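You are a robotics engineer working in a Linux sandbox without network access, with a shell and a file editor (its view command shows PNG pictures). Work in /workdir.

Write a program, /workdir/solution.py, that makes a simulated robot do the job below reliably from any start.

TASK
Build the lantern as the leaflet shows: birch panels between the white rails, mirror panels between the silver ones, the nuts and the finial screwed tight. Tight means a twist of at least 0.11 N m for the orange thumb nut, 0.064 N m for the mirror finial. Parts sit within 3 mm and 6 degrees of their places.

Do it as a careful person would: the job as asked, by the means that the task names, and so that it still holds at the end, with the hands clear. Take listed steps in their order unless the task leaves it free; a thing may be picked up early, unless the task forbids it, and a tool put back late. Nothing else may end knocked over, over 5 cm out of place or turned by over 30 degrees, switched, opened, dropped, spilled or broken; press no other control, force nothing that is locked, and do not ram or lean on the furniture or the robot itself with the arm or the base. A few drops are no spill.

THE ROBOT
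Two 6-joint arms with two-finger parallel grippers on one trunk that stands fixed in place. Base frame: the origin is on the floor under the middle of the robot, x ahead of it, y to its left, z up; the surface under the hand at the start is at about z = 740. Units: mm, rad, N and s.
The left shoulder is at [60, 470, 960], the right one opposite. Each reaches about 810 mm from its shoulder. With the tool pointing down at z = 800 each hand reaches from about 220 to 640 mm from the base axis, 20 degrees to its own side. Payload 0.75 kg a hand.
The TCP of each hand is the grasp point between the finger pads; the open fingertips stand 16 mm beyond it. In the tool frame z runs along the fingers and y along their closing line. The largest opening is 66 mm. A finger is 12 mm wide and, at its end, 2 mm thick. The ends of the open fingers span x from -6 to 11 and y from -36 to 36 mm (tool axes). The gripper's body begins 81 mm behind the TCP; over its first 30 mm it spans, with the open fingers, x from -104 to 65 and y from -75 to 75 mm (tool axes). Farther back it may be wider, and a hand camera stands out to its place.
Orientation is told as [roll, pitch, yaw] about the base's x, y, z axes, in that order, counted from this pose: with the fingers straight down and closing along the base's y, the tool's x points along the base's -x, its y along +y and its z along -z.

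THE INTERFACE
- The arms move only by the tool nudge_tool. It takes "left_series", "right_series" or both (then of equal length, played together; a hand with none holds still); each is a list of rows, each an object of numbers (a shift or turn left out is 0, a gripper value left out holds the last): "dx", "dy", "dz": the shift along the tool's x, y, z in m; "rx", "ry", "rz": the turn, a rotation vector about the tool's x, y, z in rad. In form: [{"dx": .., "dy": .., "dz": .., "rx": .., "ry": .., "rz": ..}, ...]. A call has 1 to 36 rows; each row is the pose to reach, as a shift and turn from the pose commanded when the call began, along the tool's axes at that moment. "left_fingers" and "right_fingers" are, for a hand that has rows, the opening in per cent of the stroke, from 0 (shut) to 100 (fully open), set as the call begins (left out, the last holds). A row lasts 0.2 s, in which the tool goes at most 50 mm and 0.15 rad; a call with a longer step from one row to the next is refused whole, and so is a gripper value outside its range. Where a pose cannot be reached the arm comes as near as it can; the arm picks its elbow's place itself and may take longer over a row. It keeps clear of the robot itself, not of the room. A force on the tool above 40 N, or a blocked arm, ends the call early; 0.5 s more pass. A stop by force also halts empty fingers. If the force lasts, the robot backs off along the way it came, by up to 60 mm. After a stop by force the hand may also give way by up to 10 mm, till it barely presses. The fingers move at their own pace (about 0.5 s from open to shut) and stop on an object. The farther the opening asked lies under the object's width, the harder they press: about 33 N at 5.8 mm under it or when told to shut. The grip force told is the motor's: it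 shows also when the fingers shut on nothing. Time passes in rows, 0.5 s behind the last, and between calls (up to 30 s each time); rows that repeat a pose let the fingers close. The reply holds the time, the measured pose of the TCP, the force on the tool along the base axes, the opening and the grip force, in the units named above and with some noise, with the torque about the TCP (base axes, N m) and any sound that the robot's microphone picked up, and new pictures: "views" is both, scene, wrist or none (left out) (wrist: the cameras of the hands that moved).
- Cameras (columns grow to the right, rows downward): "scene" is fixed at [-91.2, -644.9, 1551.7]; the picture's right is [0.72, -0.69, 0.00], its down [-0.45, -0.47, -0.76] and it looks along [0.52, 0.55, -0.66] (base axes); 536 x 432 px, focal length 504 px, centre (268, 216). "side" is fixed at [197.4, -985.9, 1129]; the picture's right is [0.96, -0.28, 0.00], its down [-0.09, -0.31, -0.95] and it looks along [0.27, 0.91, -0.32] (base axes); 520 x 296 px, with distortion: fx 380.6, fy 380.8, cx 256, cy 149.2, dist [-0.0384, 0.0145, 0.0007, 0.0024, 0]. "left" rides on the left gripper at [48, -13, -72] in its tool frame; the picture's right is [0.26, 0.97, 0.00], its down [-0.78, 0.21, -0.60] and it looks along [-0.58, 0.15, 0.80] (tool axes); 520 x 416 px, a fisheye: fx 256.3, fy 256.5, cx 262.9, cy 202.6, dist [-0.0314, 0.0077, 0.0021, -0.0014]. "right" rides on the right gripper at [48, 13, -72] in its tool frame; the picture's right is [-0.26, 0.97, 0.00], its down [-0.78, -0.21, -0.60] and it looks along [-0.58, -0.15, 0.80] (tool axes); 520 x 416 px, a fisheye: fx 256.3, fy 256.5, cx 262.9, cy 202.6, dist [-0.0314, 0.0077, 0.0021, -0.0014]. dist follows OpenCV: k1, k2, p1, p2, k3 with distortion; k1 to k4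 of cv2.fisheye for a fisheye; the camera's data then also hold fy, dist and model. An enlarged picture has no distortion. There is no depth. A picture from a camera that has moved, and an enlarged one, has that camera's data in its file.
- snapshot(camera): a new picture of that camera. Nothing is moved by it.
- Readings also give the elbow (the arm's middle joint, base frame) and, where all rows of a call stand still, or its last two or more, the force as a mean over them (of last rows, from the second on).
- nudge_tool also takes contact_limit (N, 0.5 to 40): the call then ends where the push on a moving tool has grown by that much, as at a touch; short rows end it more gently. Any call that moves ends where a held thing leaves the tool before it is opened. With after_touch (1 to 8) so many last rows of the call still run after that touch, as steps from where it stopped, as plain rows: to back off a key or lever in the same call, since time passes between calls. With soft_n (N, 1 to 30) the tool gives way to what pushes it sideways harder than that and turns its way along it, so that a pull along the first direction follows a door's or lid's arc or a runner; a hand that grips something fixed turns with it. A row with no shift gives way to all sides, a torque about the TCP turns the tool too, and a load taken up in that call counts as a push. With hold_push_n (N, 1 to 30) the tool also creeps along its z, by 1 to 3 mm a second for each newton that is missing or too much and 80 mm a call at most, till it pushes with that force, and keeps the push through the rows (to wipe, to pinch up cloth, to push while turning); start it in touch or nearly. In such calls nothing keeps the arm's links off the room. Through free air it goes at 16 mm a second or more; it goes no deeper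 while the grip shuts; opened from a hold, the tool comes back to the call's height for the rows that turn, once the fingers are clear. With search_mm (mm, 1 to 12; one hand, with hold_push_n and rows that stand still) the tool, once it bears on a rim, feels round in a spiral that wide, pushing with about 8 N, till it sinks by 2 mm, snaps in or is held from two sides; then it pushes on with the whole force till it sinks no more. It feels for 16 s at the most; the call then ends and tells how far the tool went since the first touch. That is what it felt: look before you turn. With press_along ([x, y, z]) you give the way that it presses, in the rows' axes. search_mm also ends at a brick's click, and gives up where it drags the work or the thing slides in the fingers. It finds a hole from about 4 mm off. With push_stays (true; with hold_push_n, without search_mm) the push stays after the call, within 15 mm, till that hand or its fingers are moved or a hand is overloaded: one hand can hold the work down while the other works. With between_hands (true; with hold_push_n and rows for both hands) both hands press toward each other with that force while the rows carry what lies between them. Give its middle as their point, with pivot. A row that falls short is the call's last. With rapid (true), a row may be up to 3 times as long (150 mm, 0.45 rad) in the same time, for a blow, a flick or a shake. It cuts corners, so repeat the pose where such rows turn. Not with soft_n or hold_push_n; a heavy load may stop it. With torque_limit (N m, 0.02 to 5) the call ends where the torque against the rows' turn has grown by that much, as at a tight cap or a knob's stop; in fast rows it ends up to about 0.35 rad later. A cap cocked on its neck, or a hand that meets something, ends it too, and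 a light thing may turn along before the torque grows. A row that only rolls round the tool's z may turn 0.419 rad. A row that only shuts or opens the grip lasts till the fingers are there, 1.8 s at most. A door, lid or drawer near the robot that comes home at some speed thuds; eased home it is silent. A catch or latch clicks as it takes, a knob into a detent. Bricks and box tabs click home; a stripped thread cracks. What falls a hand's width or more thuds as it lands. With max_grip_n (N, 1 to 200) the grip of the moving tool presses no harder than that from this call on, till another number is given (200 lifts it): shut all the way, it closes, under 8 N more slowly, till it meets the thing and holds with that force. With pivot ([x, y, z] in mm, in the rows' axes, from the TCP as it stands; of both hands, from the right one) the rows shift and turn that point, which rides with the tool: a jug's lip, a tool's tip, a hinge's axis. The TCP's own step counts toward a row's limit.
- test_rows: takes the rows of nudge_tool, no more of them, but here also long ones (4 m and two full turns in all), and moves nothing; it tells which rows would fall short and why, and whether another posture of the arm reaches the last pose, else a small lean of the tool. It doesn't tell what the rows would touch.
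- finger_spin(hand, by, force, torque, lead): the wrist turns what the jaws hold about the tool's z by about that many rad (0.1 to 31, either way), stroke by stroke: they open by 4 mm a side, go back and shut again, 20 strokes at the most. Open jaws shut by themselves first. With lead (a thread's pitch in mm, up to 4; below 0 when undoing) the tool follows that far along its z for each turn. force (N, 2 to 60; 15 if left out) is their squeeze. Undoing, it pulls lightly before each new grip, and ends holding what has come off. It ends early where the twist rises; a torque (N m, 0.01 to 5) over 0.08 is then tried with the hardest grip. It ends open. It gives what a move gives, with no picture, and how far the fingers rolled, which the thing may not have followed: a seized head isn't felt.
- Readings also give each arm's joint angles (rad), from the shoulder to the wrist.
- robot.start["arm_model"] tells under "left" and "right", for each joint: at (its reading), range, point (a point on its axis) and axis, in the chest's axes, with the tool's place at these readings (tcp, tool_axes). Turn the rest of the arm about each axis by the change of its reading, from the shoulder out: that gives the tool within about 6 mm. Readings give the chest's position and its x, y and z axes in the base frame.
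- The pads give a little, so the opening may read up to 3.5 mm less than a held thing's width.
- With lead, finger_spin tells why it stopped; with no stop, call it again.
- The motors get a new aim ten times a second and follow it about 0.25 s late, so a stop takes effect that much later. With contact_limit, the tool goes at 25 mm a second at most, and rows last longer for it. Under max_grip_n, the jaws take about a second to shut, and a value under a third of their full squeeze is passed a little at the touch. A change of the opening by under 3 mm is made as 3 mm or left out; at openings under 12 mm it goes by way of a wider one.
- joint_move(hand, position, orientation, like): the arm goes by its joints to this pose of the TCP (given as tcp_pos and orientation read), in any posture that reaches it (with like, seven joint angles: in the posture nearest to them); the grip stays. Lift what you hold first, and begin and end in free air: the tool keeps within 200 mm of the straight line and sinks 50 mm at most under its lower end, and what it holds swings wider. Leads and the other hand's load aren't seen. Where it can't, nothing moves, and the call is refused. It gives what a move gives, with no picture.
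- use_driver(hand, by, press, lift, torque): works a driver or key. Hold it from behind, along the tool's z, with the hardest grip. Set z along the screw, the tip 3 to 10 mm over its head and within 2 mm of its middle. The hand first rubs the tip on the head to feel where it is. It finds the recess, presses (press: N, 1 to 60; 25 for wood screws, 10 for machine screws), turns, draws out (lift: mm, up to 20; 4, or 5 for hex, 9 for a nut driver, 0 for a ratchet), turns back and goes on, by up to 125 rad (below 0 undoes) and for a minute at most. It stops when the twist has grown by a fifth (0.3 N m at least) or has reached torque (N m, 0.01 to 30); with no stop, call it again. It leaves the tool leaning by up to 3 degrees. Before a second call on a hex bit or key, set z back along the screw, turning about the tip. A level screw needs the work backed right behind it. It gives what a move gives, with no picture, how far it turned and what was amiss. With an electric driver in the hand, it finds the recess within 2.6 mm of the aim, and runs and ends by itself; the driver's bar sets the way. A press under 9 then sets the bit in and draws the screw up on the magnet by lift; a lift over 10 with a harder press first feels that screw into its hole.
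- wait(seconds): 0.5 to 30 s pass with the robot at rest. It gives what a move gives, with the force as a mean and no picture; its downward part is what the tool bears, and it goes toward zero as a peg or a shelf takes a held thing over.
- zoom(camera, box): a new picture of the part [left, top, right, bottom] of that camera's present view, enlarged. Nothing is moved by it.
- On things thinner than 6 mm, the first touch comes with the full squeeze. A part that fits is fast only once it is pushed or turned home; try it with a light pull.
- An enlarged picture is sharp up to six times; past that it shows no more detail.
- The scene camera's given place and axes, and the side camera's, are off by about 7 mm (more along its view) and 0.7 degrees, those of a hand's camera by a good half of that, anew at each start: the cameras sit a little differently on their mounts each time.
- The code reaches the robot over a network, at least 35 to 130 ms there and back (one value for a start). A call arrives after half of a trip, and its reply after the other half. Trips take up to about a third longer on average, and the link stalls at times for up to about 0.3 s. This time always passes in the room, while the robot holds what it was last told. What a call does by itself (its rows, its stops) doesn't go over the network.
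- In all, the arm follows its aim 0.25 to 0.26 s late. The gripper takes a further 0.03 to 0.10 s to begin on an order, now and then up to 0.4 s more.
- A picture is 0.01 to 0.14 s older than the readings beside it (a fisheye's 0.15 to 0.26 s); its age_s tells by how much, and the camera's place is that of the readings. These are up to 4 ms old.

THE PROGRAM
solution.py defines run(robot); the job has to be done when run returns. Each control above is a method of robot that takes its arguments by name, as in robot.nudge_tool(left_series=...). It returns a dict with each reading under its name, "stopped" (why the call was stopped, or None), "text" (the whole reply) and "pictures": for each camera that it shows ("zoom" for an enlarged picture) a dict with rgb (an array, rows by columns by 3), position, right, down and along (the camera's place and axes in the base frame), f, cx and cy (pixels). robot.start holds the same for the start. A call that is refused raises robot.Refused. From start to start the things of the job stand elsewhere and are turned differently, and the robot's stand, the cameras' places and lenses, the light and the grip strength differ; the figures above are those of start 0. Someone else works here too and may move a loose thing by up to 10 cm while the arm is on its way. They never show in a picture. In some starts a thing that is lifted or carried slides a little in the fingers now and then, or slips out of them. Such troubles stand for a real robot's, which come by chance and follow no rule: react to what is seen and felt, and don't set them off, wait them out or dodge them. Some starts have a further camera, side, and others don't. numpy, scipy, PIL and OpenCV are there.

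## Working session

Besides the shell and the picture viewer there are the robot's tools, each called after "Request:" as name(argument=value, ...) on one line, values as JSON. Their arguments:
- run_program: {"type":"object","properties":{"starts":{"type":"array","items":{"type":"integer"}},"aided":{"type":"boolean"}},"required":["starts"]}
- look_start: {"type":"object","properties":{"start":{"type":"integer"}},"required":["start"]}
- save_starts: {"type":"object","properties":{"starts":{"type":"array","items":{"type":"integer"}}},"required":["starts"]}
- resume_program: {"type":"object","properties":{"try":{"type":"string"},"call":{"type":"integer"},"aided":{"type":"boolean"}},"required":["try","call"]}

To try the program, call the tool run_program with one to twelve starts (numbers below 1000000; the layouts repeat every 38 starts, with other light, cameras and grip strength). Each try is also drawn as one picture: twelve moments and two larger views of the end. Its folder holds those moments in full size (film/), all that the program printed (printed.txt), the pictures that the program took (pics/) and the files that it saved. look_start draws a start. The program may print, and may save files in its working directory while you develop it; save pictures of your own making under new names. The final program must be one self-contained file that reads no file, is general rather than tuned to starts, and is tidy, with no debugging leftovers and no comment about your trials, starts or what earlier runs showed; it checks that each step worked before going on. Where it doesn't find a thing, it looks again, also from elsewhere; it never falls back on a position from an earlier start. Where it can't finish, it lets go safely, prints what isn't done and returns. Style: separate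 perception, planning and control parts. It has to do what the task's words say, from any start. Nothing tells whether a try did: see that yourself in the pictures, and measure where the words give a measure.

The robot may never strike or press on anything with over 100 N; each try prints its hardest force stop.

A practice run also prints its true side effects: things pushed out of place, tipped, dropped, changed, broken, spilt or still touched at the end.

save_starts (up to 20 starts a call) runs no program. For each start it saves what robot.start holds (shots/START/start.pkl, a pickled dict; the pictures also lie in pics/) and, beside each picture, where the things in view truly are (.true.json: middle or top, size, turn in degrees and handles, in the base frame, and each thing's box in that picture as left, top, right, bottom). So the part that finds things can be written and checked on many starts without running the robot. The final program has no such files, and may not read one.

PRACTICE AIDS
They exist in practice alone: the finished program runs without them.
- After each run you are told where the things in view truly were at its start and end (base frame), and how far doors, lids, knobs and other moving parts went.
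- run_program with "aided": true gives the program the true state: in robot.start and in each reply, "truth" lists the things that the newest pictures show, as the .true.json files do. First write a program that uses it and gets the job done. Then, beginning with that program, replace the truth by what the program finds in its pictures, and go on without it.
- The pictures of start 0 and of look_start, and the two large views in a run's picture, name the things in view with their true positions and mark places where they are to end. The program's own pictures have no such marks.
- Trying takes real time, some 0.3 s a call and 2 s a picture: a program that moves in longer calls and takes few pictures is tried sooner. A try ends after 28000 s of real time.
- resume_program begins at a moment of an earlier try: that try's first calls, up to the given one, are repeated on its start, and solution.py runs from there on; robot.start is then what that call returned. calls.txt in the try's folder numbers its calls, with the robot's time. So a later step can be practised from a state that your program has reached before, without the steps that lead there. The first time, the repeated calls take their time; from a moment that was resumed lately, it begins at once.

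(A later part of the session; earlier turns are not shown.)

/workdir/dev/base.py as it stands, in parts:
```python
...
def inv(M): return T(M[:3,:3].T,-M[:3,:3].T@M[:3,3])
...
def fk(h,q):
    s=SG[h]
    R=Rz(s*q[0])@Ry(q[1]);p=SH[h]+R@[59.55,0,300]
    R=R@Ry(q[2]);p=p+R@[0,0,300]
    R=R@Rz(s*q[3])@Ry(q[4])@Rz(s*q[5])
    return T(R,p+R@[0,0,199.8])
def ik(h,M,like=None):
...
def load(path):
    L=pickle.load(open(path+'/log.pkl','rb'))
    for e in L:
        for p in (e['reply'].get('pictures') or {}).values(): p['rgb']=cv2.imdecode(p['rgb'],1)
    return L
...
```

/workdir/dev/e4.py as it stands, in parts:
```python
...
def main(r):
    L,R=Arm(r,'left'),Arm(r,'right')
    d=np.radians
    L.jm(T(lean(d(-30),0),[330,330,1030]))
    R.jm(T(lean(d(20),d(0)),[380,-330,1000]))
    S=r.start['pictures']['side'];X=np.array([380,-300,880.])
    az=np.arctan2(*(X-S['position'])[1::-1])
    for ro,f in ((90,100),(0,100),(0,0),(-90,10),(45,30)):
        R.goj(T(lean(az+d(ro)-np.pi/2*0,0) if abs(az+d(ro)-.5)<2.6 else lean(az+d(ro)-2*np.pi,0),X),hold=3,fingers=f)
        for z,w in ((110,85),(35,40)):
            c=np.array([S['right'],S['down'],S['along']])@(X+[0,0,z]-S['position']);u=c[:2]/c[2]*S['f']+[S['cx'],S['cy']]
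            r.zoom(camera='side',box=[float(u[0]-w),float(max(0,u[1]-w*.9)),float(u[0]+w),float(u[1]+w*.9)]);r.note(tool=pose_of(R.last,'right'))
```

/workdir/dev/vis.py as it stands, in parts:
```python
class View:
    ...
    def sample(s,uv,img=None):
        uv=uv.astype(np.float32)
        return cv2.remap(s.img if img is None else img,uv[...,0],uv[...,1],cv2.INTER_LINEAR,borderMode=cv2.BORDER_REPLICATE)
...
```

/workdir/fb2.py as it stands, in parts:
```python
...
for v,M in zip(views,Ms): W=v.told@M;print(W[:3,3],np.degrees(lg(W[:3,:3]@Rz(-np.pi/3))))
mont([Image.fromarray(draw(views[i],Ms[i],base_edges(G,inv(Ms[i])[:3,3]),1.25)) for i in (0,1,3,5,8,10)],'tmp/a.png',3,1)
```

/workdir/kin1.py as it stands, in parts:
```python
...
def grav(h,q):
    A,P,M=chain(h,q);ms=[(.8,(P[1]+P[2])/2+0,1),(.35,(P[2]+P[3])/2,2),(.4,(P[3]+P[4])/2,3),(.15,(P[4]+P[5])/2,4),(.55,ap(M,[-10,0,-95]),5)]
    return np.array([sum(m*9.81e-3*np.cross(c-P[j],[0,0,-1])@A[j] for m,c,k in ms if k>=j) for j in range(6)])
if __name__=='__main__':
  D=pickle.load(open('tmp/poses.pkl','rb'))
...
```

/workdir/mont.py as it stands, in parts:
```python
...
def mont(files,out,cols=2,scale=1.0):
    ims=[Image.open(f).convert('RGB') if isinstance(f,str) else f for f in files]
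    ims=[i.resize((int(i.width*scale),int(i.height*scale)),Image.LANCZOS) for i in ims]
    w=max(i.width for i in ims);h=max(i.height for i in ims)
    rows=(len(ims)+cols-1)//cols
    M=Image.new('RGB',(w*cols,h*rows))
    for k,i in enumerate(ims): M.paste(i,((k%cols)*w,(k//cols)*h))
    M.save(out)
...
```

```bash
cd /workdir; python3 - <<'E'
exec(open('kin1.py').read().split("if __name__")[0])
L=load('runs/006_start0');ims=[]
zs=[e for e in L if e['name']=='zoom']
off=np.array([3.72,1.83,1.14,-10.09,-0.79,5.24])*.01;comp=np.array([0,-.04,-.68,-.17,.7,1.54])*.01
for k,(ax) in ((0,0),(2,1),(4,1),(6,0)):
    e=zs[k];v=View(e['reply']['pictures']['zoom']);q=ik('right',e['tool']);M=fk('right',q+off+np.array([0,-.04,-.68*0-.1,0,0,0])*.01*grav('right',q))
    a=np.arange(-115,115,.4);z=np.arange(-215,45,.4);P=np.zeros((len(z),len(a),3));P[...,ax]=a[None];P[...,2]=z[:,None]
    im=v.sample(v.uv(ap(inv(v.told)@M,P)));im=(255*(im/255)**.55).astype(np.uint8)
    for t in range(-100,101,20):
        x=int((t+115)/.4);cv2.line(im,(x,0),(x,999),(255,0,0) if t==0 else (0,160,255),1);cv2.putText(im,str(t),(x,640),0,.4,(255,0,0))
    for t in range(-200,41,20):
        y=int((t+215)/.4);cv2.line(im,(0,y),(999,y),(255,0,0) if t==0 else (0,160,255),1);cv2.putText(im,str(t),(0,y),0,.4,(255,0,0))
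    ims.append(Image.fromarray(im));print((inv(M)@v.told)[:3,3])
mont(ims[:3],'tmp/a.png',3,1.1)
E
```

```text
[ -17.79  722.6  -202.63]
[ 722.61   22.38 -202.75]
[ 722.69   23.9  -202.83]
[  20.23 -722.39 -202.48]
```

View /workdir/tmp/a.png

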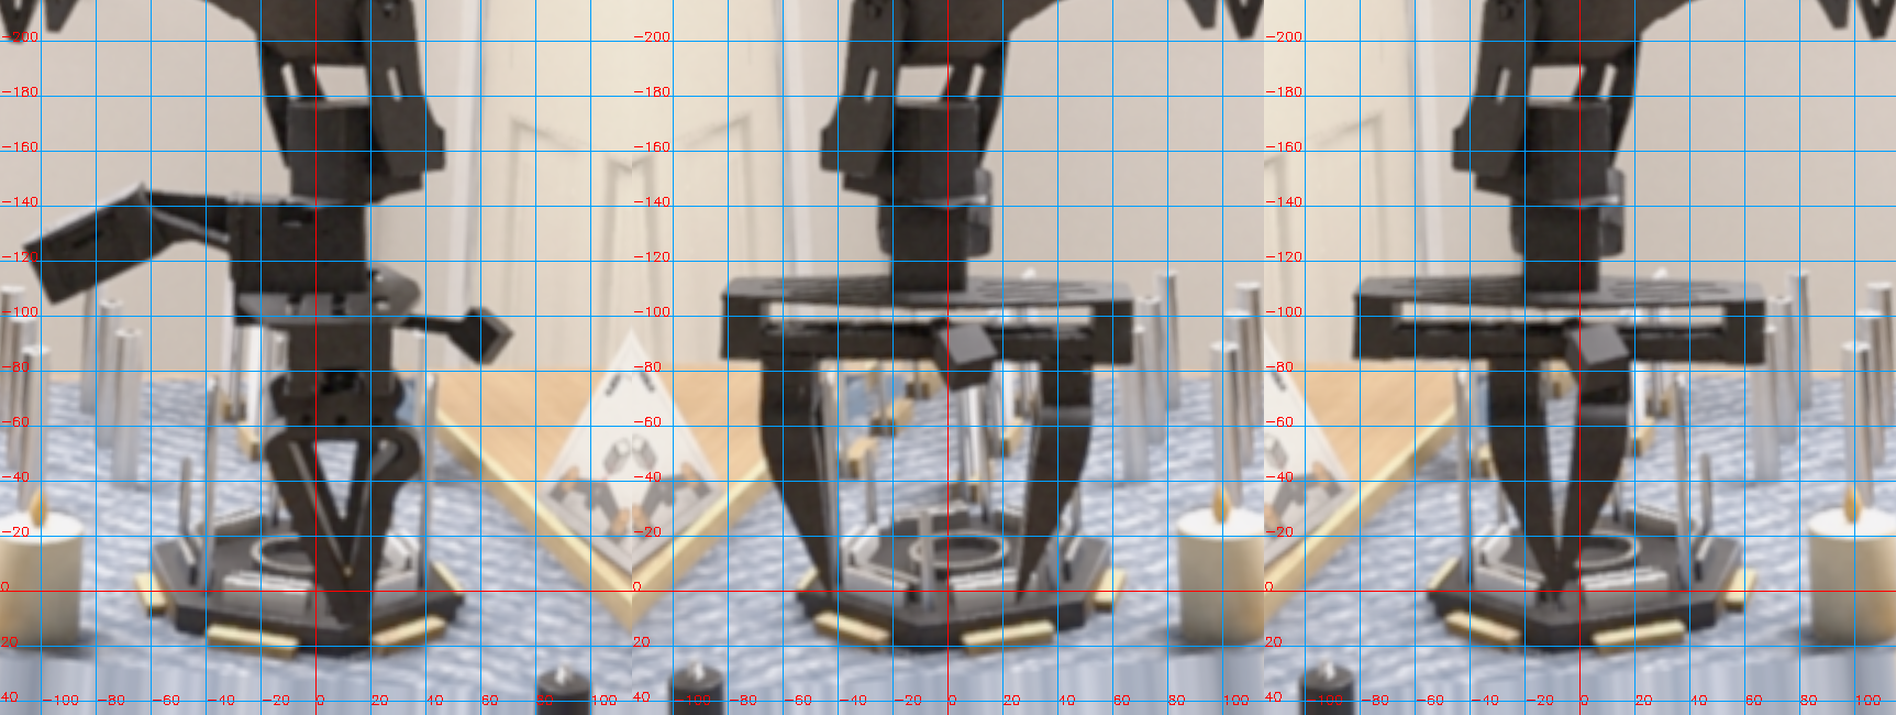

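```bash
cd /workdir; ls; ls dev runs; wc -l dev/*.py
```

```text
bundle.py
cam.py
dev
fb2.py
fb3.py
fitbase.py
kin1.py
mont.py
pics
rd.py
runs
shots
show.py
solution.py
start0
sysid.py
tmp
dev:
base.py
e1.py
e2.py
e3.py
e4.py
vis.py

runs:
002_start0
003_start0
004_start0
004_start38
005_start0
005_start14
005_start3
005_start5
006_start0
  105 dev/base.py
   31 dev/e1.py
   39 dev/e2.py
   41 dev/e3.py
   16 dev/e4.py
   68 dev/vis.py
  300 total
```

```bash
cd /workdir; cat dev/base.py; cat dev/vis.py
```

```text
import numpy as np, cv2, pickle, time, os
from scipy.spatial.transform import Rotation as Rot
np.set_printoptions(precision=2,suppress=True,linewidth=160)
R_DOWN=np.diag([-1.,1.,-1.])
SH={'left':np.array([60.,470,960]),'right':np.array([60.,-470,960])}
SG={'left':-1.,'right':1.}
def rv(v): return Rot.from_rotvec(v).as_matrix()
def lg(R): return Rot.from_matrix(R).as_rotvec()
def Rz(a): c,s=np.cos(a),np.sin(a); return np.array([[c,-s,0],[s,c,0],[0,0,1.]])
def Ry(a): c,s=np.cos(a),np.sin(a); return np.array([[c,0,s],[0,1.,0],[-s,0,c]])
def Rx(a): c,s=np.cos(a),np.sin(a); return np.array([[1.,0,0],[0,c,-s],[0,s,c]])
def T(R,p):
    M=np.eye(4);M[:3,:3]=R;M[:3,3]=p;return M
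def inv(M): return T(M[:3,:3].T,-M[:3,:3].T@M[:3,3])
def rpy2R(o): return Rot.from_euler('xyz',o).as_matrix()@R_DOWN
def R2rpy(R): return Rot.from_matrix(R@R_DOWN.T).as_euler('xyz')
def fk(h,q):
    s=SG[h]
    R=Rz(s*q[0])@Ry(q[1]);p=SH[h]+R@[59.55,0,300]
    R=R@Ry(q[2]);p=p+R@[0,0,300]
    R=R@Rz(s*q[3])@Ry(q[4])@Rz(s*q[5])
    return T(R,p+R@[0,0,199.8])
def ik(h,M,like=None):
    s=SG[h];w=M[:3,3]-199.8*M[:3,2]-SH[h]
    a=np.arctan2(w[1],w[0]);r=np.hypot(w[0],w[1]);d=np.linalg.norm(w)
    L1=np.hypot(59.55,300);b=np.arctan2(59.55,300)
    c=(d*d-L1*L1-300**2)/(2*L1*300)
    if c>1: return None
    e=np.arccos(c);q1=np.arctan2(r,w[2])-np.arctan2(300*np.sin(e),L1+300*np.cos(e))-b;q2=e+b
    W=(Rz(a)@Ry(q1+q2)).T@M[:3,:3]
    q4=np.arccos(np.clip(W[2,2],-1,1));q3=np.arctan2(W[1,2],W[0,2]);q5=np.arctan2(W[2,1],-W[2,0])
    q=np.array([s*a,q1,q2,s*q3,q4,s*q5])
    if like is not None:
        wrap=lambda x:(x+np.pi)%(2*np.pi)-np.pi
        q2_=q.copy();q2_[3]=wrap(q[3]+np.pi);q2_[4]=-q[4];q2_[5]=wrap(q[5]+np.pi)
        if np.abs(q2_-like).sum()<np.abs(q-like).sum(): q=q2_
    return q
def lean(az,tilt,roll=0): return Rz(az)@Ry(-tilt)@R_DOWN@Rz(roll)
def pose_of(r,h): return T(rpy2R(r[h+'_orientation']),r[h+'_tcp_pos'])
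def q_of(r,h): return np.delete(np.array(r[h+'_joint angles']),2)
class Log:
    def __init__(s,robot):
        s.r=robot;s.log=[];s.start=robot.start;s.Refused=robot.Refused;s.add('start',{},robot.start);s.t0=time.time()
    def add(s,n,a,r,**k):
        r=dict(r)
        if r.get('pictures'):
            r['pictures']={c:{**p,'rgb':cv2.imencode('.png',p['rgb'])[1]} for c,p in r['pictures'].items()}
        s.log.append(dict(name=n,args=a,reply=r,**k))
    def note(s,**k): s.log[-1].update(k)
    def __getattr__(s,n):
        def f(**a):
            r=getattr(s.r,n)(**a);s.add(n,a,r,wall=time.time()-s.t0);return r
        return f
    def save(s): pickle.dump(s.log,open('log.pkl','wb'))
def load(path):
    L=pickle.load(open(path+'/log.pkl','rb'))
    for e in L:
        for p in (e['reply'].get('pictures') or {}).values(): p['rgb']=cv2.imdecode(p['rgb'],1)
    return L
class Arm:
    def __init__(s,robot,h):
        s.r=robot;s.h=h;s.last=robot.start;s.cmd=pose_of(robot.start,h)
    def jm(s,M):
        s.last=s.r.joint_move(hand=s.h,position=M[:3,3].tolist(),orientation=R2rpy(M[:3,:3]).tolist())
        s.cmd=M.copy();s.r.note(cmd=M.copy(),hand=s.h);return s.last
    def go(s,M,step=30,astep=0.12,hold=0,fingers=None,**k):
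        D=inv(s.cmd)@M;v=lg(D[:3,:3]);n=int(max(1,np.ceil(np.linalg.norm(D[:3,3])/step),np.ceil(np.linalg.norm(v)/astep)))
        rows=[dict(zip(('dx','dy','dz','rx','ry','rz'),map(float,np.r_[D[:3,3]/1000,v]*i/n))) for i in range(1,n+1)]
        rows+=[rows[-1]]*hold
        if fingers is not None: k[s.h+'_fingers']=fingers
        s.last=s.r.nudge_tool(**{s.h+'_series':rows},**k);s.cmd=M.copy();s.r.note(cmd=M.copy(),hand=s.h)
        if s.last['stopped']: print('STOP',s.last['stopped'])
        return s.last
    def rep(s,tag=''):
        M=pose_of(s.last,s.h);qc=ik(s.h,s.cmd,q_of(s.last,s.h));qm=ik(s.h,M,q_of(s.last,s.h))
        print(tag,s.h[0],'t%.1f'%s.last['t'],'dp',M[:3,3]-s.cmd[:3,3],'dq',None if qc is None or qm is None else (qm-qc)*1000,'F',s.last[s.h+'_force'])
    def q(s): return ik(s.h,s.cmd,q_of(s.last,s.h))
    def goj(s,M,hold=0,fingers=None,**k):
        q0=s.q();q1=ik(s.h,M)
        if q1[4]<0.2 or np.abs(q1[[3,5]]).max()>2.9: print('wrist?',q1)
        ts=np.linspace(0,1,201);Ms=[fk(s.h,q0+(q1-q0)*t) for t in ts]
        c=np.r_[0,np.cumsum([max(np.linalg.norm(a[:3,3]-b[:3,3])/40,np.linalg.norm(lg(a[:3,:3].T@b[:3,:3]))/0.13) for a,b in zip(Ms,Ms[1:])])]
        n=int(np.ceil(c[-1]+1e-6));path=[fk(s.h,q0+(q1-q0)*t) for t in np.interp(np.arange(1,n+1)/n*c[-1],c,ts)]+[M]*hold
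        while path:
            part,path=path[:20],path[20:]
            rows=[]
            for P in part:
                D=inv(s.cmd)@P;rows.append(dict(zip(('dx','dy','dz','rx','ry','rz'),map(float,np.r_[D[:3,3]/1000,lg(D[:3,:3])]))))
            kk=dict(k) if not path else {}
            if fingers is not None: kk[s.h+'_fingers']=fingers
            s.last=s.r.nudge_tool(**{s.h+'_series':rows},**kk);s.cmd=part[-1].copy();s.r.note(cmd=s.cmd.copy(),hand=s.h)
            if s.last['stopped'] or 'out of reach' in s.last['text']: print('STOP',s.last['stopped'],s.last['text'][-400:]);raise SystemExit
        return s.last
def pix(p,X):
    c=np.array([p['right'],p['down'],p['along']])@(np.array(X,float)-p['position'])
    r=np.hypot(c[0],c[1]);th=np.arctan2(r,c[2]);return c[:2]/r*th*(1-0.0314*th*th)*p['f']+[p['cx'],p['cy']]
def zoom_at(r,h,p,X,w):
    u=pix(p,X);u=np.clip(u,[w,w],[520-w,416-w])
    return r.zoom(camera=h,box=[float(u[0]-w),float(u[1]-w),float(u[0]+w),float(u[1]+w)])
def lookat(h,C,X,roll=0):
    """tool pose whose camera is at C and looks at X"""
    s=-SG[h];Rc=np.array([[-0.2588*s,0.9659,0],[-0.776,-0.208*s,-0.596],[-0.576,-0.154*s,0.803]]).T;Rc=Rot.from_matrix(Rc).as_matrix()
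    Tc=T(Rc,[48,13*s,-72]);z=np.array(X,float)-C;z/=np.linalg.norm(z)
    o=np.r_[(np.array(C)-SH[h])[:2],0];o/=np.linalg.norm(o);x=np.cross(o,z);x/=np.linalg.norm(x);y=np.cross(z,x)
    return T(np.c_[x,y,z]@Rz(roll),C)@inv(Tc)
class View:
    def __init__(s,p):
        s.rgb=p['rgb'];s.f=np.array([p['f'],p.get('fy',p['f'])]);s.c=np.array([p['cx'],p['cy']],float)
        s.k=p['dist'] if p.get('model')=='fisheye' else None
        s.told=T(Rot.from_matrix(np.array([p['right'],p['down'],p['along']]).T).as_matrix(),p['position'])
        s.img=cv2.GaussianBlur(s.rgb.astype(np.float32),(0,0),0.7)
    def uv(s,c):
        if s.k is None: return c[...,:2]/np.maximum(c[...,2:],1e-3)*s.f+s.c+OFF
        r=np.maximum(np.hypot(c[...,0],c[...,1]),1e-9);th=np.arctan2(r,c[...,2]);t2=th*th;k=s.k
        return c[...,:2]*(th*(1+t2*(k[0]+t2*(k[1]+t2*(k[2]+t2*k[3]))))/r)[...,None]*s.f+s.c+OFF
    def sample(s,uv,img=None):
        uv=uv.astype(np.float32)
        return cv2.remap(s.img if img is None else img,uv[...,0],uv[...,1],cv2.INTER_LINEAR,borderMode=cv2.BORDER_REPLICATE)
    def inside(s,uv,m=3):
        h,w=s.rgb.shape[:2];return (uv[...,0]>m)&(uv[...,0]<w-1-m)&(uv[...,1]>m)&(uv[...,1]<h-1-m)
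OFF=-0.5
def ap(M,P): return np.asarray(P)@M[:3,:3].T+M[:3,3]
def ex(x): return T(rv(x[3:]),x[:3])
def seg(a,b,out,step=2.,trim=0.6):
    a,b=np.array(a,float),np.array(b,float);l=np.linalg.norm(b-a);n=max(1,int(round((l-2*trim)/step)))
    t=(b-a)/l;P=a+np.outer(trim+(np.arange(n)+.5)/n*(l-2*trim),t)
    return np.c_[P,np.tile(t,(n,1)),np.tile(out,(n,1))]
def circ(r,z,sgn=1,n=48,c=(0,0)):
    a=(np.arange(n)+.5)*2*np.pi/n;u=np.c_[np.cos(a),np.sin(a),0*a]
    return np.c_[u*r+[c[0],c[1],z],-u[:,1],u[:,0],0*a,u*sgn]
def tf(M,E): return np.c_[ap(M,E[:,:3]),E[:,3:6]@M[:3,:3].T,E[:,6:9]@M[:3,:3].T,E[:,9:]]
def normals(v,M,E):
    c=ap(M,E[:,:3]);u=v.uv(c);t=v.uv(c+0.05*E[:,3:6]@M[:3,:3].T)-u;t/=np.linalg.norm(t,axis=1)[:,None]+1e-12
    n=np.c_[t[:,1],-t[:,0]];o=v.uv(c+0.05*E[:,6:9]@M[:3,:3].T)-u
    n*=np.where((o*n).sum(1)<0,-1,1)[:,None]
    return u,t,n
def search(v,M,E,rad,minc=3):
    """E[:,9]: +1 inside brighter, -1 darker, 0 any. returns u,n,offset,strength"""
    u,t,n=normals(v,M,E);k=np.arange(-np.ceil(rad)-1.5,np.ceil(rad)+1.6,0.5)
    pts=u[:,None]+k[None,:,None]*n[:,None]
    S=sum(v.sample(pts+a*t[:,None]) for a in (-1.5,0,1.5))/3
    G=S[:,:-2]-S[:,2:];pol=E[:,9:10]
    g=np.where(pol==0,np.sqrt((G**2).mean(2)),G.mean(2)*pol);k=k[1:-1]
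    pk=(g[:,1:-1]>=g[:,:-2])&(g[:,1:-1]>g[:,2:])&(g[:,1:-1]>minc)
    sc=np.where(pk,np.sqrt(np.abs(g[:,1:-1]))*np.exp(-0.5*(k[1:-1]/(0.8*rad))**2),0);j=sc.argmax(1)+1;i=np.arange(len(E))
    a,b,c=g[i,j-1],g[i,j],g[i,j+1];d=k[j]+0.25*(a-c)/np.minimum(a-2*b+c,-1e-6)
    ok=(sc.max(1)>0)&v.inside(u)
    return u,n,np.where(ok,d,0),np.where(ok,b,0)
def jac(v,M,P,n):
    c=ap(M,P);g=np.stack([((v.uv(c+0.01*M[:3,a])-v.uv(c))*n).sum(1)/0.01 for a in range(3)],1)
    return np.c_[g,np.cross(P,g)]
def fit(v,M0,edges,info,rads=(8,5,3,2,2)):
    M=M0.copy()
    for rad in rads:
        E=edges(inv(M)[:3,3]);u,n,d,g=search(v,M,E,rad);J=jac(v,M,E[:,:3],n);w0=np.minimum(g/15,1)
        D=inv(M0)@M;x0=np.r_[D[:3,3],lg(D[:3,:3])];x=np.zeros(6)
        for sc in (rad,rad/2,rad/4,rad/4):
            r=d-J@x;w=w0/(1+(r/max(sc,.5))**2)**2/max(sc,.5)**2*0.3
            H=J.T@(J*w[:,None])+info;x=np.linalg.solve(H,J.T@(w*d)-info@x0)
        M=M@ex(x)
    return M,((np.abs(d-J@x)<1)&(g>0)).sum()/max(1,v.inside(u).sum()),H
def draw(v,M,E,sc=2,im=None,col=(255,0,0)):
    if im is None: im=cv2.resize(v.rgb,None,fx=sc,fy=sc,interpolation=cv2.INTER_CUBIC)
    for u in (v.uv(ap(M,E[:,:3]))+.5)*sc-.5:
        if np.abs(u).max()<5000: cv2.circle(im,(int(u[0]*16),int(u[1]*16)),12,col,-1,cv2.LINE_AA,4)
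    return im
def pol(E,p): return np.c_[E,np.full(len(E),p)]
def cyl_sides(c,r,z0,z1,eye,step=3.,n=None):
    d=np.array([c[0]-eye[0],c[1]-eye[1]]);D=np.linalg.norm(d);d/=D;s=min(r/D,.99);out=[]
    for sg in (1,-1):
        o=np.r_[-s*d+sg*np.sqrt(1-s*s)*np.array([-d[1],d[0]]),0];b=np.r_[c[0],c[1],0]+r*o
        out.append(seg(b+[0,0,z0],b+[0,0,z1],o,step if n is None else (z1-z0-1.2)/n))
    return np.vstack(out)
```

```bash
cd /workdir; cat fitbase.py; echo ------; cat kin1.py; echo -----; cat sysid.py; echo ----; cat show.py; cat dev/e3.py; cat bundle.py
```

```text
import sys
exec(open('dev/base.py').read());exec(open('dev/vis.py').read())
from mont import mont
from PIL import Image
G=dict(Rp=83.,hp=14.,a1=50.5,a2=53.3,a3=59.3,a4=62.1,l=21.,hr=24.,ri=23.,ro=26.5,hg=22.,Rr=65.,rr=3.,zl=131.,zs=70.,rt=2.,b1=74.,b2=86.,bl=22.,bh=8.)
def base_edges(g,eye,rods=True):
    E=[]
    for k in range(6):
        e=[]
        for a,b in ((g['a1'],g['a2']),(g['a3'],g['a4'])):
            l,h=g['l'],g['hr']
            e+=[pol(seg((a,-l,h),(a,l,h),(-1,0,0),(2*l-1.2)/14),1),pol(seg((b,-l,h),(b,l,h),(1,0,0),(2*l-1.2)/14),1)]
            e+=[pol(seg((a,s*l,h),(b,s*l,h),(0,s,0),(b-a-1.2)/2),1) for s in (1,-1)]
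        R=g['Rp'];e+=[pol(seg((R*.866025,-R/2,g['hp']),(R*.866025,R/2,g['hp']),(1,0,0),(R-1.2)/20),0)]
        if rods:
            l,h=g['bl'],g['bh'];e+=[pol(seg((g['b2'],-l,h),(g['b2'],l,h),(1,0,0),(2*l-1.2)/8),1)]
        E.append(tf(T(Rz(k*np.pi/3),0),np.vstack(e)))
        if rods:
            a=k*np.pi/3+np.pi/6;c=g['Rr']*np.array([np.cos(a),np.sin(a)]);z=g['zl'] if k%2==0 else g['zs']
            E+=[pol(cyl_sides(c,g['rr'],g['hp']+12,z-10,eye,n=16 if k%2==0 else 8),0),pol(circ(g['rt'],z,1,10,c),0)]
    E+=[pol(circ(g['ri'],g['hg'],-1),1),pol(circ(g['ro'],g['hg'],1),1)]
    return np.vstack(E)
def coarse(v,C,B,g,yaws=(0,)):
    xs=np.arange(-130,131,1.);X=np.stack(np.broadcast_arrays(xs[:,None],xs[None,:],g['hr']),-1)
    uv=v.uv(ap(inv(C)@B,X));o=v.sample(uv).min(2)*v.inside(uv)
    o=cv2.morphologyEx(o,cv2.MORPH_TOPHAT,np.ones((9,9),np.uint8));o=cv2.GaussianBlur(o,(0,0),1.2)
    best=(-1,)
    t=np.arange(-70,71,1.);x,y=np.meshgrid(t,t,indexing='ij')
    for sc in (.92,.96,1,1.04,1.08):
      for yaw in np.radians([-6,-3,0,3,6]):
        r=np.hypot(x,y)/sc;a=(np.arctan2(y,x)-yaw+np.pi/6)%(np.pi/3)-np.pi/6;u=r*np.cos(a);w=np.abs(r*np.sin(a))
        m=((r>g['ri'])&(r<g['ro']))|((w<g['l'])&(((u>g['a1'])&(u<g['a2']))|((u>g['a3'])&(u<g['a4']))))
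        c=cv2.matchTemplate(o,cv2.GaussianBlur(m.astype(np.float32),(0,0),1.2),cv2.TM_CCOEFF_NORMED);i=np.unravel_index(c.argmax(),c.shape)
        if c.max()>best[0]: best=(c.max(),sc,yaw,i)
    s,sc,yaw,i=best;p=np.array([i[0]-60.,i[1]-60.,g['hr']]);eye=(inv(B)@C)[:3,3];p=eye+(p-eye)/sc-[0,0,g['hr']]
    return inv(C)@B@T(Rz(yaw),p),s
if __name__=='__main__':
    L=load('runs/004_start0');B=T(Rz(np.pi/3),[430,0,750]);ims=[]
    for i in (4,6,13,76,92,159):
        v=View(list(L[i]['reply']['pictures'].values())[0])
        M,s=coarse(v,v.told,B,G)
        M,q,H=fit(v,M,lambda e:base_edges(G,e,False),np.diag([.01]*3+[100]*3),(10,8,6,4,3,2))
        W=v.told@M;print(i,s,q,W[:3,3],np.degrees(lg(W[:3,:3])))
        ims.append(Image.fromarray(draw(v,M,base_edges(G,inv(M)[:3,3]),1.25)))
    mont(ims,'tmp/a.png',3,1)
------
exec(open('bundle.py').read())
from scipy.optimize import least_squares
def Tc(h):
    s=SG[h];return T(Rot.from_matrix(np.array([[-.2549*s,-.776,-.5771],[.967,-.2038*s,-.153*s],[0,-.597,.8022]])).as_matrix(),[48.5,13*s,-72])
def chain(h,q):
    s=SG[h];R=np.eye(3);p=SH[h].copy();A=[];P=[]
    for j,(ax,off) in enumerate(((2,0),(1,0),(1,(59.55,0,300)),(2,(0,0,200)),(1,(0,0,100)),(2,(0,0,104.8)))):
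        p=p+R@(np.zeros(3)+off);a=np.eye(3)[ax]*(s if ax==2 else 1);A.append(R@a);P.append(p);R=R@rv(a*q[j])
    return np.array(A),np.array(P),T(R,p+R@[0,0,95])
def grav(h,q):
    A,P,M=chain(h,q);ms=[(.8,(P[1]+P[2])/2+0,1),(.35,(P[2]+P[3])/2,2),(.4,(P[3]+P[4])/2,3),(.15,(P[4]+P[5])/2,4),(.55,ap(M,[-10,0,-95]),5)]
    return np.array([sum(m*9.81e-3*np.cross(c-P[j],[0,0,-1])@A[j] for m,c,k in ms if k>=j) for j in range(6)])
if __name__=='__main__':
  D=pickle.load(open('tmp/poses.pkl','rb'))
  for run in ('runs/004_start0','runs/004_start38'):
    L=load(run)
    obs=[]
    for m in D:
        if m[0]!=run: continue
        if m[3]!='zoom' and any(n[0]==run and n[3]=='zoom' and n[1]==m[1]+1 for n in D): continue
        h=m[2];q=ik(h,m[5]@inv(Tc(h)));cmd=[e['cmd'] for e in L[:m[1]+1] if e.get('hand')==h][-1]
        g=grav(h,q);obs.append((h,q,g,m[6],(q-ik(h,cmd)),m[1]))
    def feats(h,q,g,e,x,mode):
        dq=x[:6]*.01+np.r_[0,x[6:11]]*.01*g
        if mode>=1: dq=dq+x[17:23]*.01*np.clip((e-g*[0,.005,.005,.01,.01,0])/np.array([3.5,14,10,5,5,7])*1000,-1,1)
        if mode>=2: dq=dq+x[23:28].tolist().__len__()*0+np.r_[0,x[23:28]]*.01*np.tanh(g[1:]/.05)*[0,0,0,1,1,1] if 0 else dq+np.r_[0,0,0,x[23:26]]*.01*np.tanh(g/.05)
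        return dq
    for mode in (0,1,2):
        def res(x,rep=False):
            B=T(Rz(np.pi/3+x[2]*.01),[435+x[0],-18+x[1],750]);r=[]
            for h,q,g,M,e,i in obs:
                y=x[4:30] if h=='left' else x[30:56]
                Ms=M.copy();Ms[:3,3]*=1+x[3]*.01
                C=fk(h,q+feats(h,q,g,e,y,mode))@Tc(h)@ex(y[11:17]*[1,1,1,.01,.01,.01]);E=inv(B)@C@Ms
                tip=ap(inv(Ms)@inv(Tc(h)),[0,0,0]);r.append(np.r_[ap(E,tip)-tip,lg(E[:3,:3])*200])
            if rep: return np.array(r)
            return np.r_[np.ravel(r),x[4:]*np.tile([.1]*11+[.1]*3+[1]*3+[.1]*9,2)]
        s=least_squares(res,np.zeros(56));x=s.x;r=res(x,True)
        print(run,mode,x[:4],'rms',r.std(0))
        for y in (x[4:30],x[30:56]): print('  off',y[:6],'comp',y[6:11],'cam',y[11:17],'bl',y[17:23],y[23:26])
    if run[-1]=='0':
        for o,rr in zip(obs,r):
            if o[0]=='right': print(o[5],o[1],o[2],rr)
-----
exec(open('kin1.py').read().split("if __name__")[0])
def fuse(r,h):
    q=q_of(r,h);A,P,F=chain(h,q);M=pose_of(r,h)
    J=np.r_[np.cross(A,F[:3,3]-P).T/.17,A.T/.0008];e=np.r_[(M[:3,3]-F[:3,3])/.17,lg(M[:3,:3]@F[:3,:3].T)/.0008]
    return q+np.linalg.solve(J.T@J+np.eye(6)/.0006**2,J.T@e)
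W=np.array([3.5,14,10,5,5,7])*1e-3
for run in ('runs/005_start0','runs/005_start5','runs/005_start3','runs/005_start14'):
    L=pickle.load(open(run+'/log.pkl','rb'))
    idx=[i for i,e in enumerate(L) if e.get('tag') in('pulse','creep')]
    q0=ik('left',L[idx[0]-1]['cmd']);print(run,'g',grav('left',q0))
    Q={i:(fuse(L[i]['reply'],'left')-q0)*1000 for i in [idx[0]-1]+idx}
    def sim(x,j):
        g,w,tau,cr=x;q=Q[idx[0]-1][j];t=L[idx[0]-1]['reply']['t'];c=0;out=[]
        for i in idx:
            e=L[i];tt=e['reply']['t'];rows=[(a[j]-q0[j])*1000 for a in e.get('qs',[])]
            n=int((tt-t)/.02);ts=np.arange(n)*.02-(tt-t-.5-.2*len(rows))-.15
            cs=np.interp(ts,np.arange(len(rows)+1)*.2,[c]+rows)
            for cc in cs:
                d=cc+g-q;q+=((d>0)*2-1)*max(abs(d)-w,0)/max(tau,.02)*.02+max(-w,min(d,w))*cr*.02
            c=cs[-1];t=tt;out.append(q-Q[i][j]);q-=out[-1]*.7
        return np.array(out)
    for j in range(6):
        s=least_squares(sim,[[0.1,20,10,0.1,1,0.1][j],W[j]*700,.1,.05],args=(j,),diff_step=1e-2,x_scale=[1,1,.05,.02],bounds=([-50,0,.02,0],[50,50,1,1]),max_nfev=25);print(j,'g w tau creep',s.x,'rms %.2f'%s.fun.std())
    if run[-2:]=='t5':
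      for j in (0,2,4):
        print('joint',j,' '.join('%d:%.0f>%.1f'%(len(L[i]['qs']),(L[i]['qs'][0]-q0)[j]*1e3,Q[i][j]) if 'qs' in L[i] else 'w>%.1f'%Q[i][j] for i in idx))
----
import sys; sys.path.insert(0,'dev')
from base import *
from mont import mont
from PIL import Image
def pics(L,idx):
    ims=[]
    for i in idx:
        for c,p in (L[i]['reply'].get('pictures') or {}).items():
            im=p['rgb'].copy();cv2.putText(im,str(i),(5,25),0,0.8,(255,255,0),2);ims.append(Image.fromarray(im))
    return ims
if __name__=='__main__':
    mont(pics(load(sys.argv[1]),[int(a) for a in sys.argv[4:]]),'tmp/a.png',int(sys.argv[2]),float(sys.argv[3]))
def run(robot):
    r=Log(robot)
    try: main(r)
    finally: r.save()
def rowsq(A,qs,**k):
    rows=[]
    for q in qs:
        D=inv(A.cmd)@fk(A.h,q);rows.append(dict(zip(('dx','dy','dz','rx','ry','rz'),map(float,np.r_[D[:3,3]/1000,lg(D[:3,:3])]))))
    A.last=A.r.nudge_tool(**{A.h+'_series':rows},**k);A.cmd=fk(A.h,qs[-1]);A.r.note(cmd=A.cmd.copy(),hand=A.h,qs=qs)
def main(r):
    L,R=Arm(r,'left'),Arm(r,'right')
    d=np.radians
    o=np.array(min(t['centre'] for t in r.start['truth'] if 'post' in t['name']))-[315,135,797]
    L.jm(T(lean(d(-30),0),[330,330,1030]))
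    R.jm(T(lean(d(50),d(0)),[330,-200,1030]))
    B=np.array([439,-15,770.])+o
    rng=np.random.default_rng(0)
    for A in (R,L):
        s=SG[A.h];v=B-SH[A.h];az0=np.arctan2(v[1],v[0]);u=np.array([np.cos(az0),np.sin(az0),0]);w=np.array([-u[1],u[0],0])
        for k,(a,b,z,az,t,ro) in enumerate([(-70,0,960,0,10,0),(-30,0,930,0,15,70),(-30,0,930,0,15,-70),(0,0,950,0,30,140),(0,0,950,35,25,-20),(0,0,950,-35,25,20),(-120,0,930,0,20,0)]):
            M=T(lean(az0+d(az),d(t),d(ro)),np.r_[B[:2],z]+a*u+b*w)
            while ik(A.h,M) is None or ik(A.h,M)[2]<0.55: M[:2,3]+=(SH[A.h]-M[:3,3])[:2]*0.01
            A.goj(M,hold=2,views='wrist')
        for f in (100,50,12):
            A.go(A.cmd,hold=3,fingers=f);r.zoom(camera=A.h,box=[130,70,390,290]);r.note(tag='finger',hand=A.h,width=A.last[A.h+'_gripper_width'])
        A.goj(T(lean(az0,d(35)),np.r_[B[:2],1000]-u*max(0,np.hypot(v[0],v[1])-640)),hold=2,fingers=100)
        q0=A.q();W=np.array([3.5,14,10,5,5,7])*1e-3
        if A is L:
            for k in range(40):
                amp=rng.choice([-1,1],6)*W*rng.uniform(.5,2.2,6);n=[1,2,3,5][k%4]
                rowsq(A,[q0+amp]*n+[q0]*(k%5>0));r.note(tag='pulse')
                if k%5==0:
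                    for _ in range(2): r.wait(seconds=1.5);r.note(tag='creep')
        A.goj(T(lean(az0,0),[300,-300*s,1030]),hold=2)
    if r.start['truth'] and abs(o).sum()==0:
        C=np.array([330,-130,1080.]);X=np.array([400,90,1080.])
        R.goj(lookat('right',C,X+[0,0,-30]) if 0 else T(lean(d(55),d(50)),[330,-110,1040]),hold=2)
        for ro,f in ((0,100),(90,100),(90,8),(-90,30),(-40,100),(45,50)):
            L.goj(T(lean(d(-45),d(0),d(ro)),[380,90,1010]),hold=3,fingers=f)
            p=r.snapshot(camera='right')['pictures']['right'];r.note(tag='grip')
            zoom_at(r,'right',p,[380,90,1065],120);r.note(tag='grip')
exec(open('dev/base.py').read());exec(open('dev/vis.py').read())
from mont import mont
from PIL import Image
def bundle(views,Ms,g,free,edges,rads,prior=None,verbose=True):
    """joint fit of model numbers g[free] and one pose per view; edges(g,eye)"""
    for rad in rads:
        data=[]
        for v,M in zip(views,Ms):
            eye=inv(M)[:3,3];E=edges(g,eye);u,n,d,s=search(v,M,E,rad);J=jac(v,M,E[:,:3],n)
            K=np.stack([((v.uv(ap(M,edges({**g,k:g[k]+.01},eye)[:,:3]))-u)*n).sum(1)/.01 for k in free],1)
            data.append((J,K,d,np.minimum(s/15,1)))
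        xs=[np.zeros(6) for _ in views];y=np.zeros(len(free))
        for sc in (rad,rad/2,rad/4,rad/4,rad/4):
            S=np.eye(len(free))*.3;b=np.zeros(len(free));tmp=[]
            for i,((J,K,d,w0),x) in enumerate(zip(data,xs)):
                r=d-J@x-K@y;w=w0/(1+(r/max(sc,.5))**2)**2
                A=J.T@(J*w[:,None])+(np.diag([.001]*3+[10]*3) if prior is None else prior);B=J.T@(K*w[:,None]);a=J.T@(w*d)
                Ai=np.linalg.inv(A);S+=K.T@(K*w[:,None])-B.T@Ai@B;b+=K.T@(w*d)-B.T@Ai@a;tmp.append((Ai,a,B))
            y=np.linalg.solve(S,b);xs=[Ai@(a-B@y) for Ai,a,B in tmp]
        Ms=[M@ex(x) for M,x in zip(Ms,xs)];g={**g,**{k:g[k]+dy for k,dy in zip(free,y)}}
    q=[((np.abs(d-J@x-K@y)<1)&(w0>0)).mean() for (J,K,d,w0),x in zip(data,xs)]
    if verbose: print({k:round(float(x),2) for k,x in g.items()},np.array(q))
    return Ms,g
```

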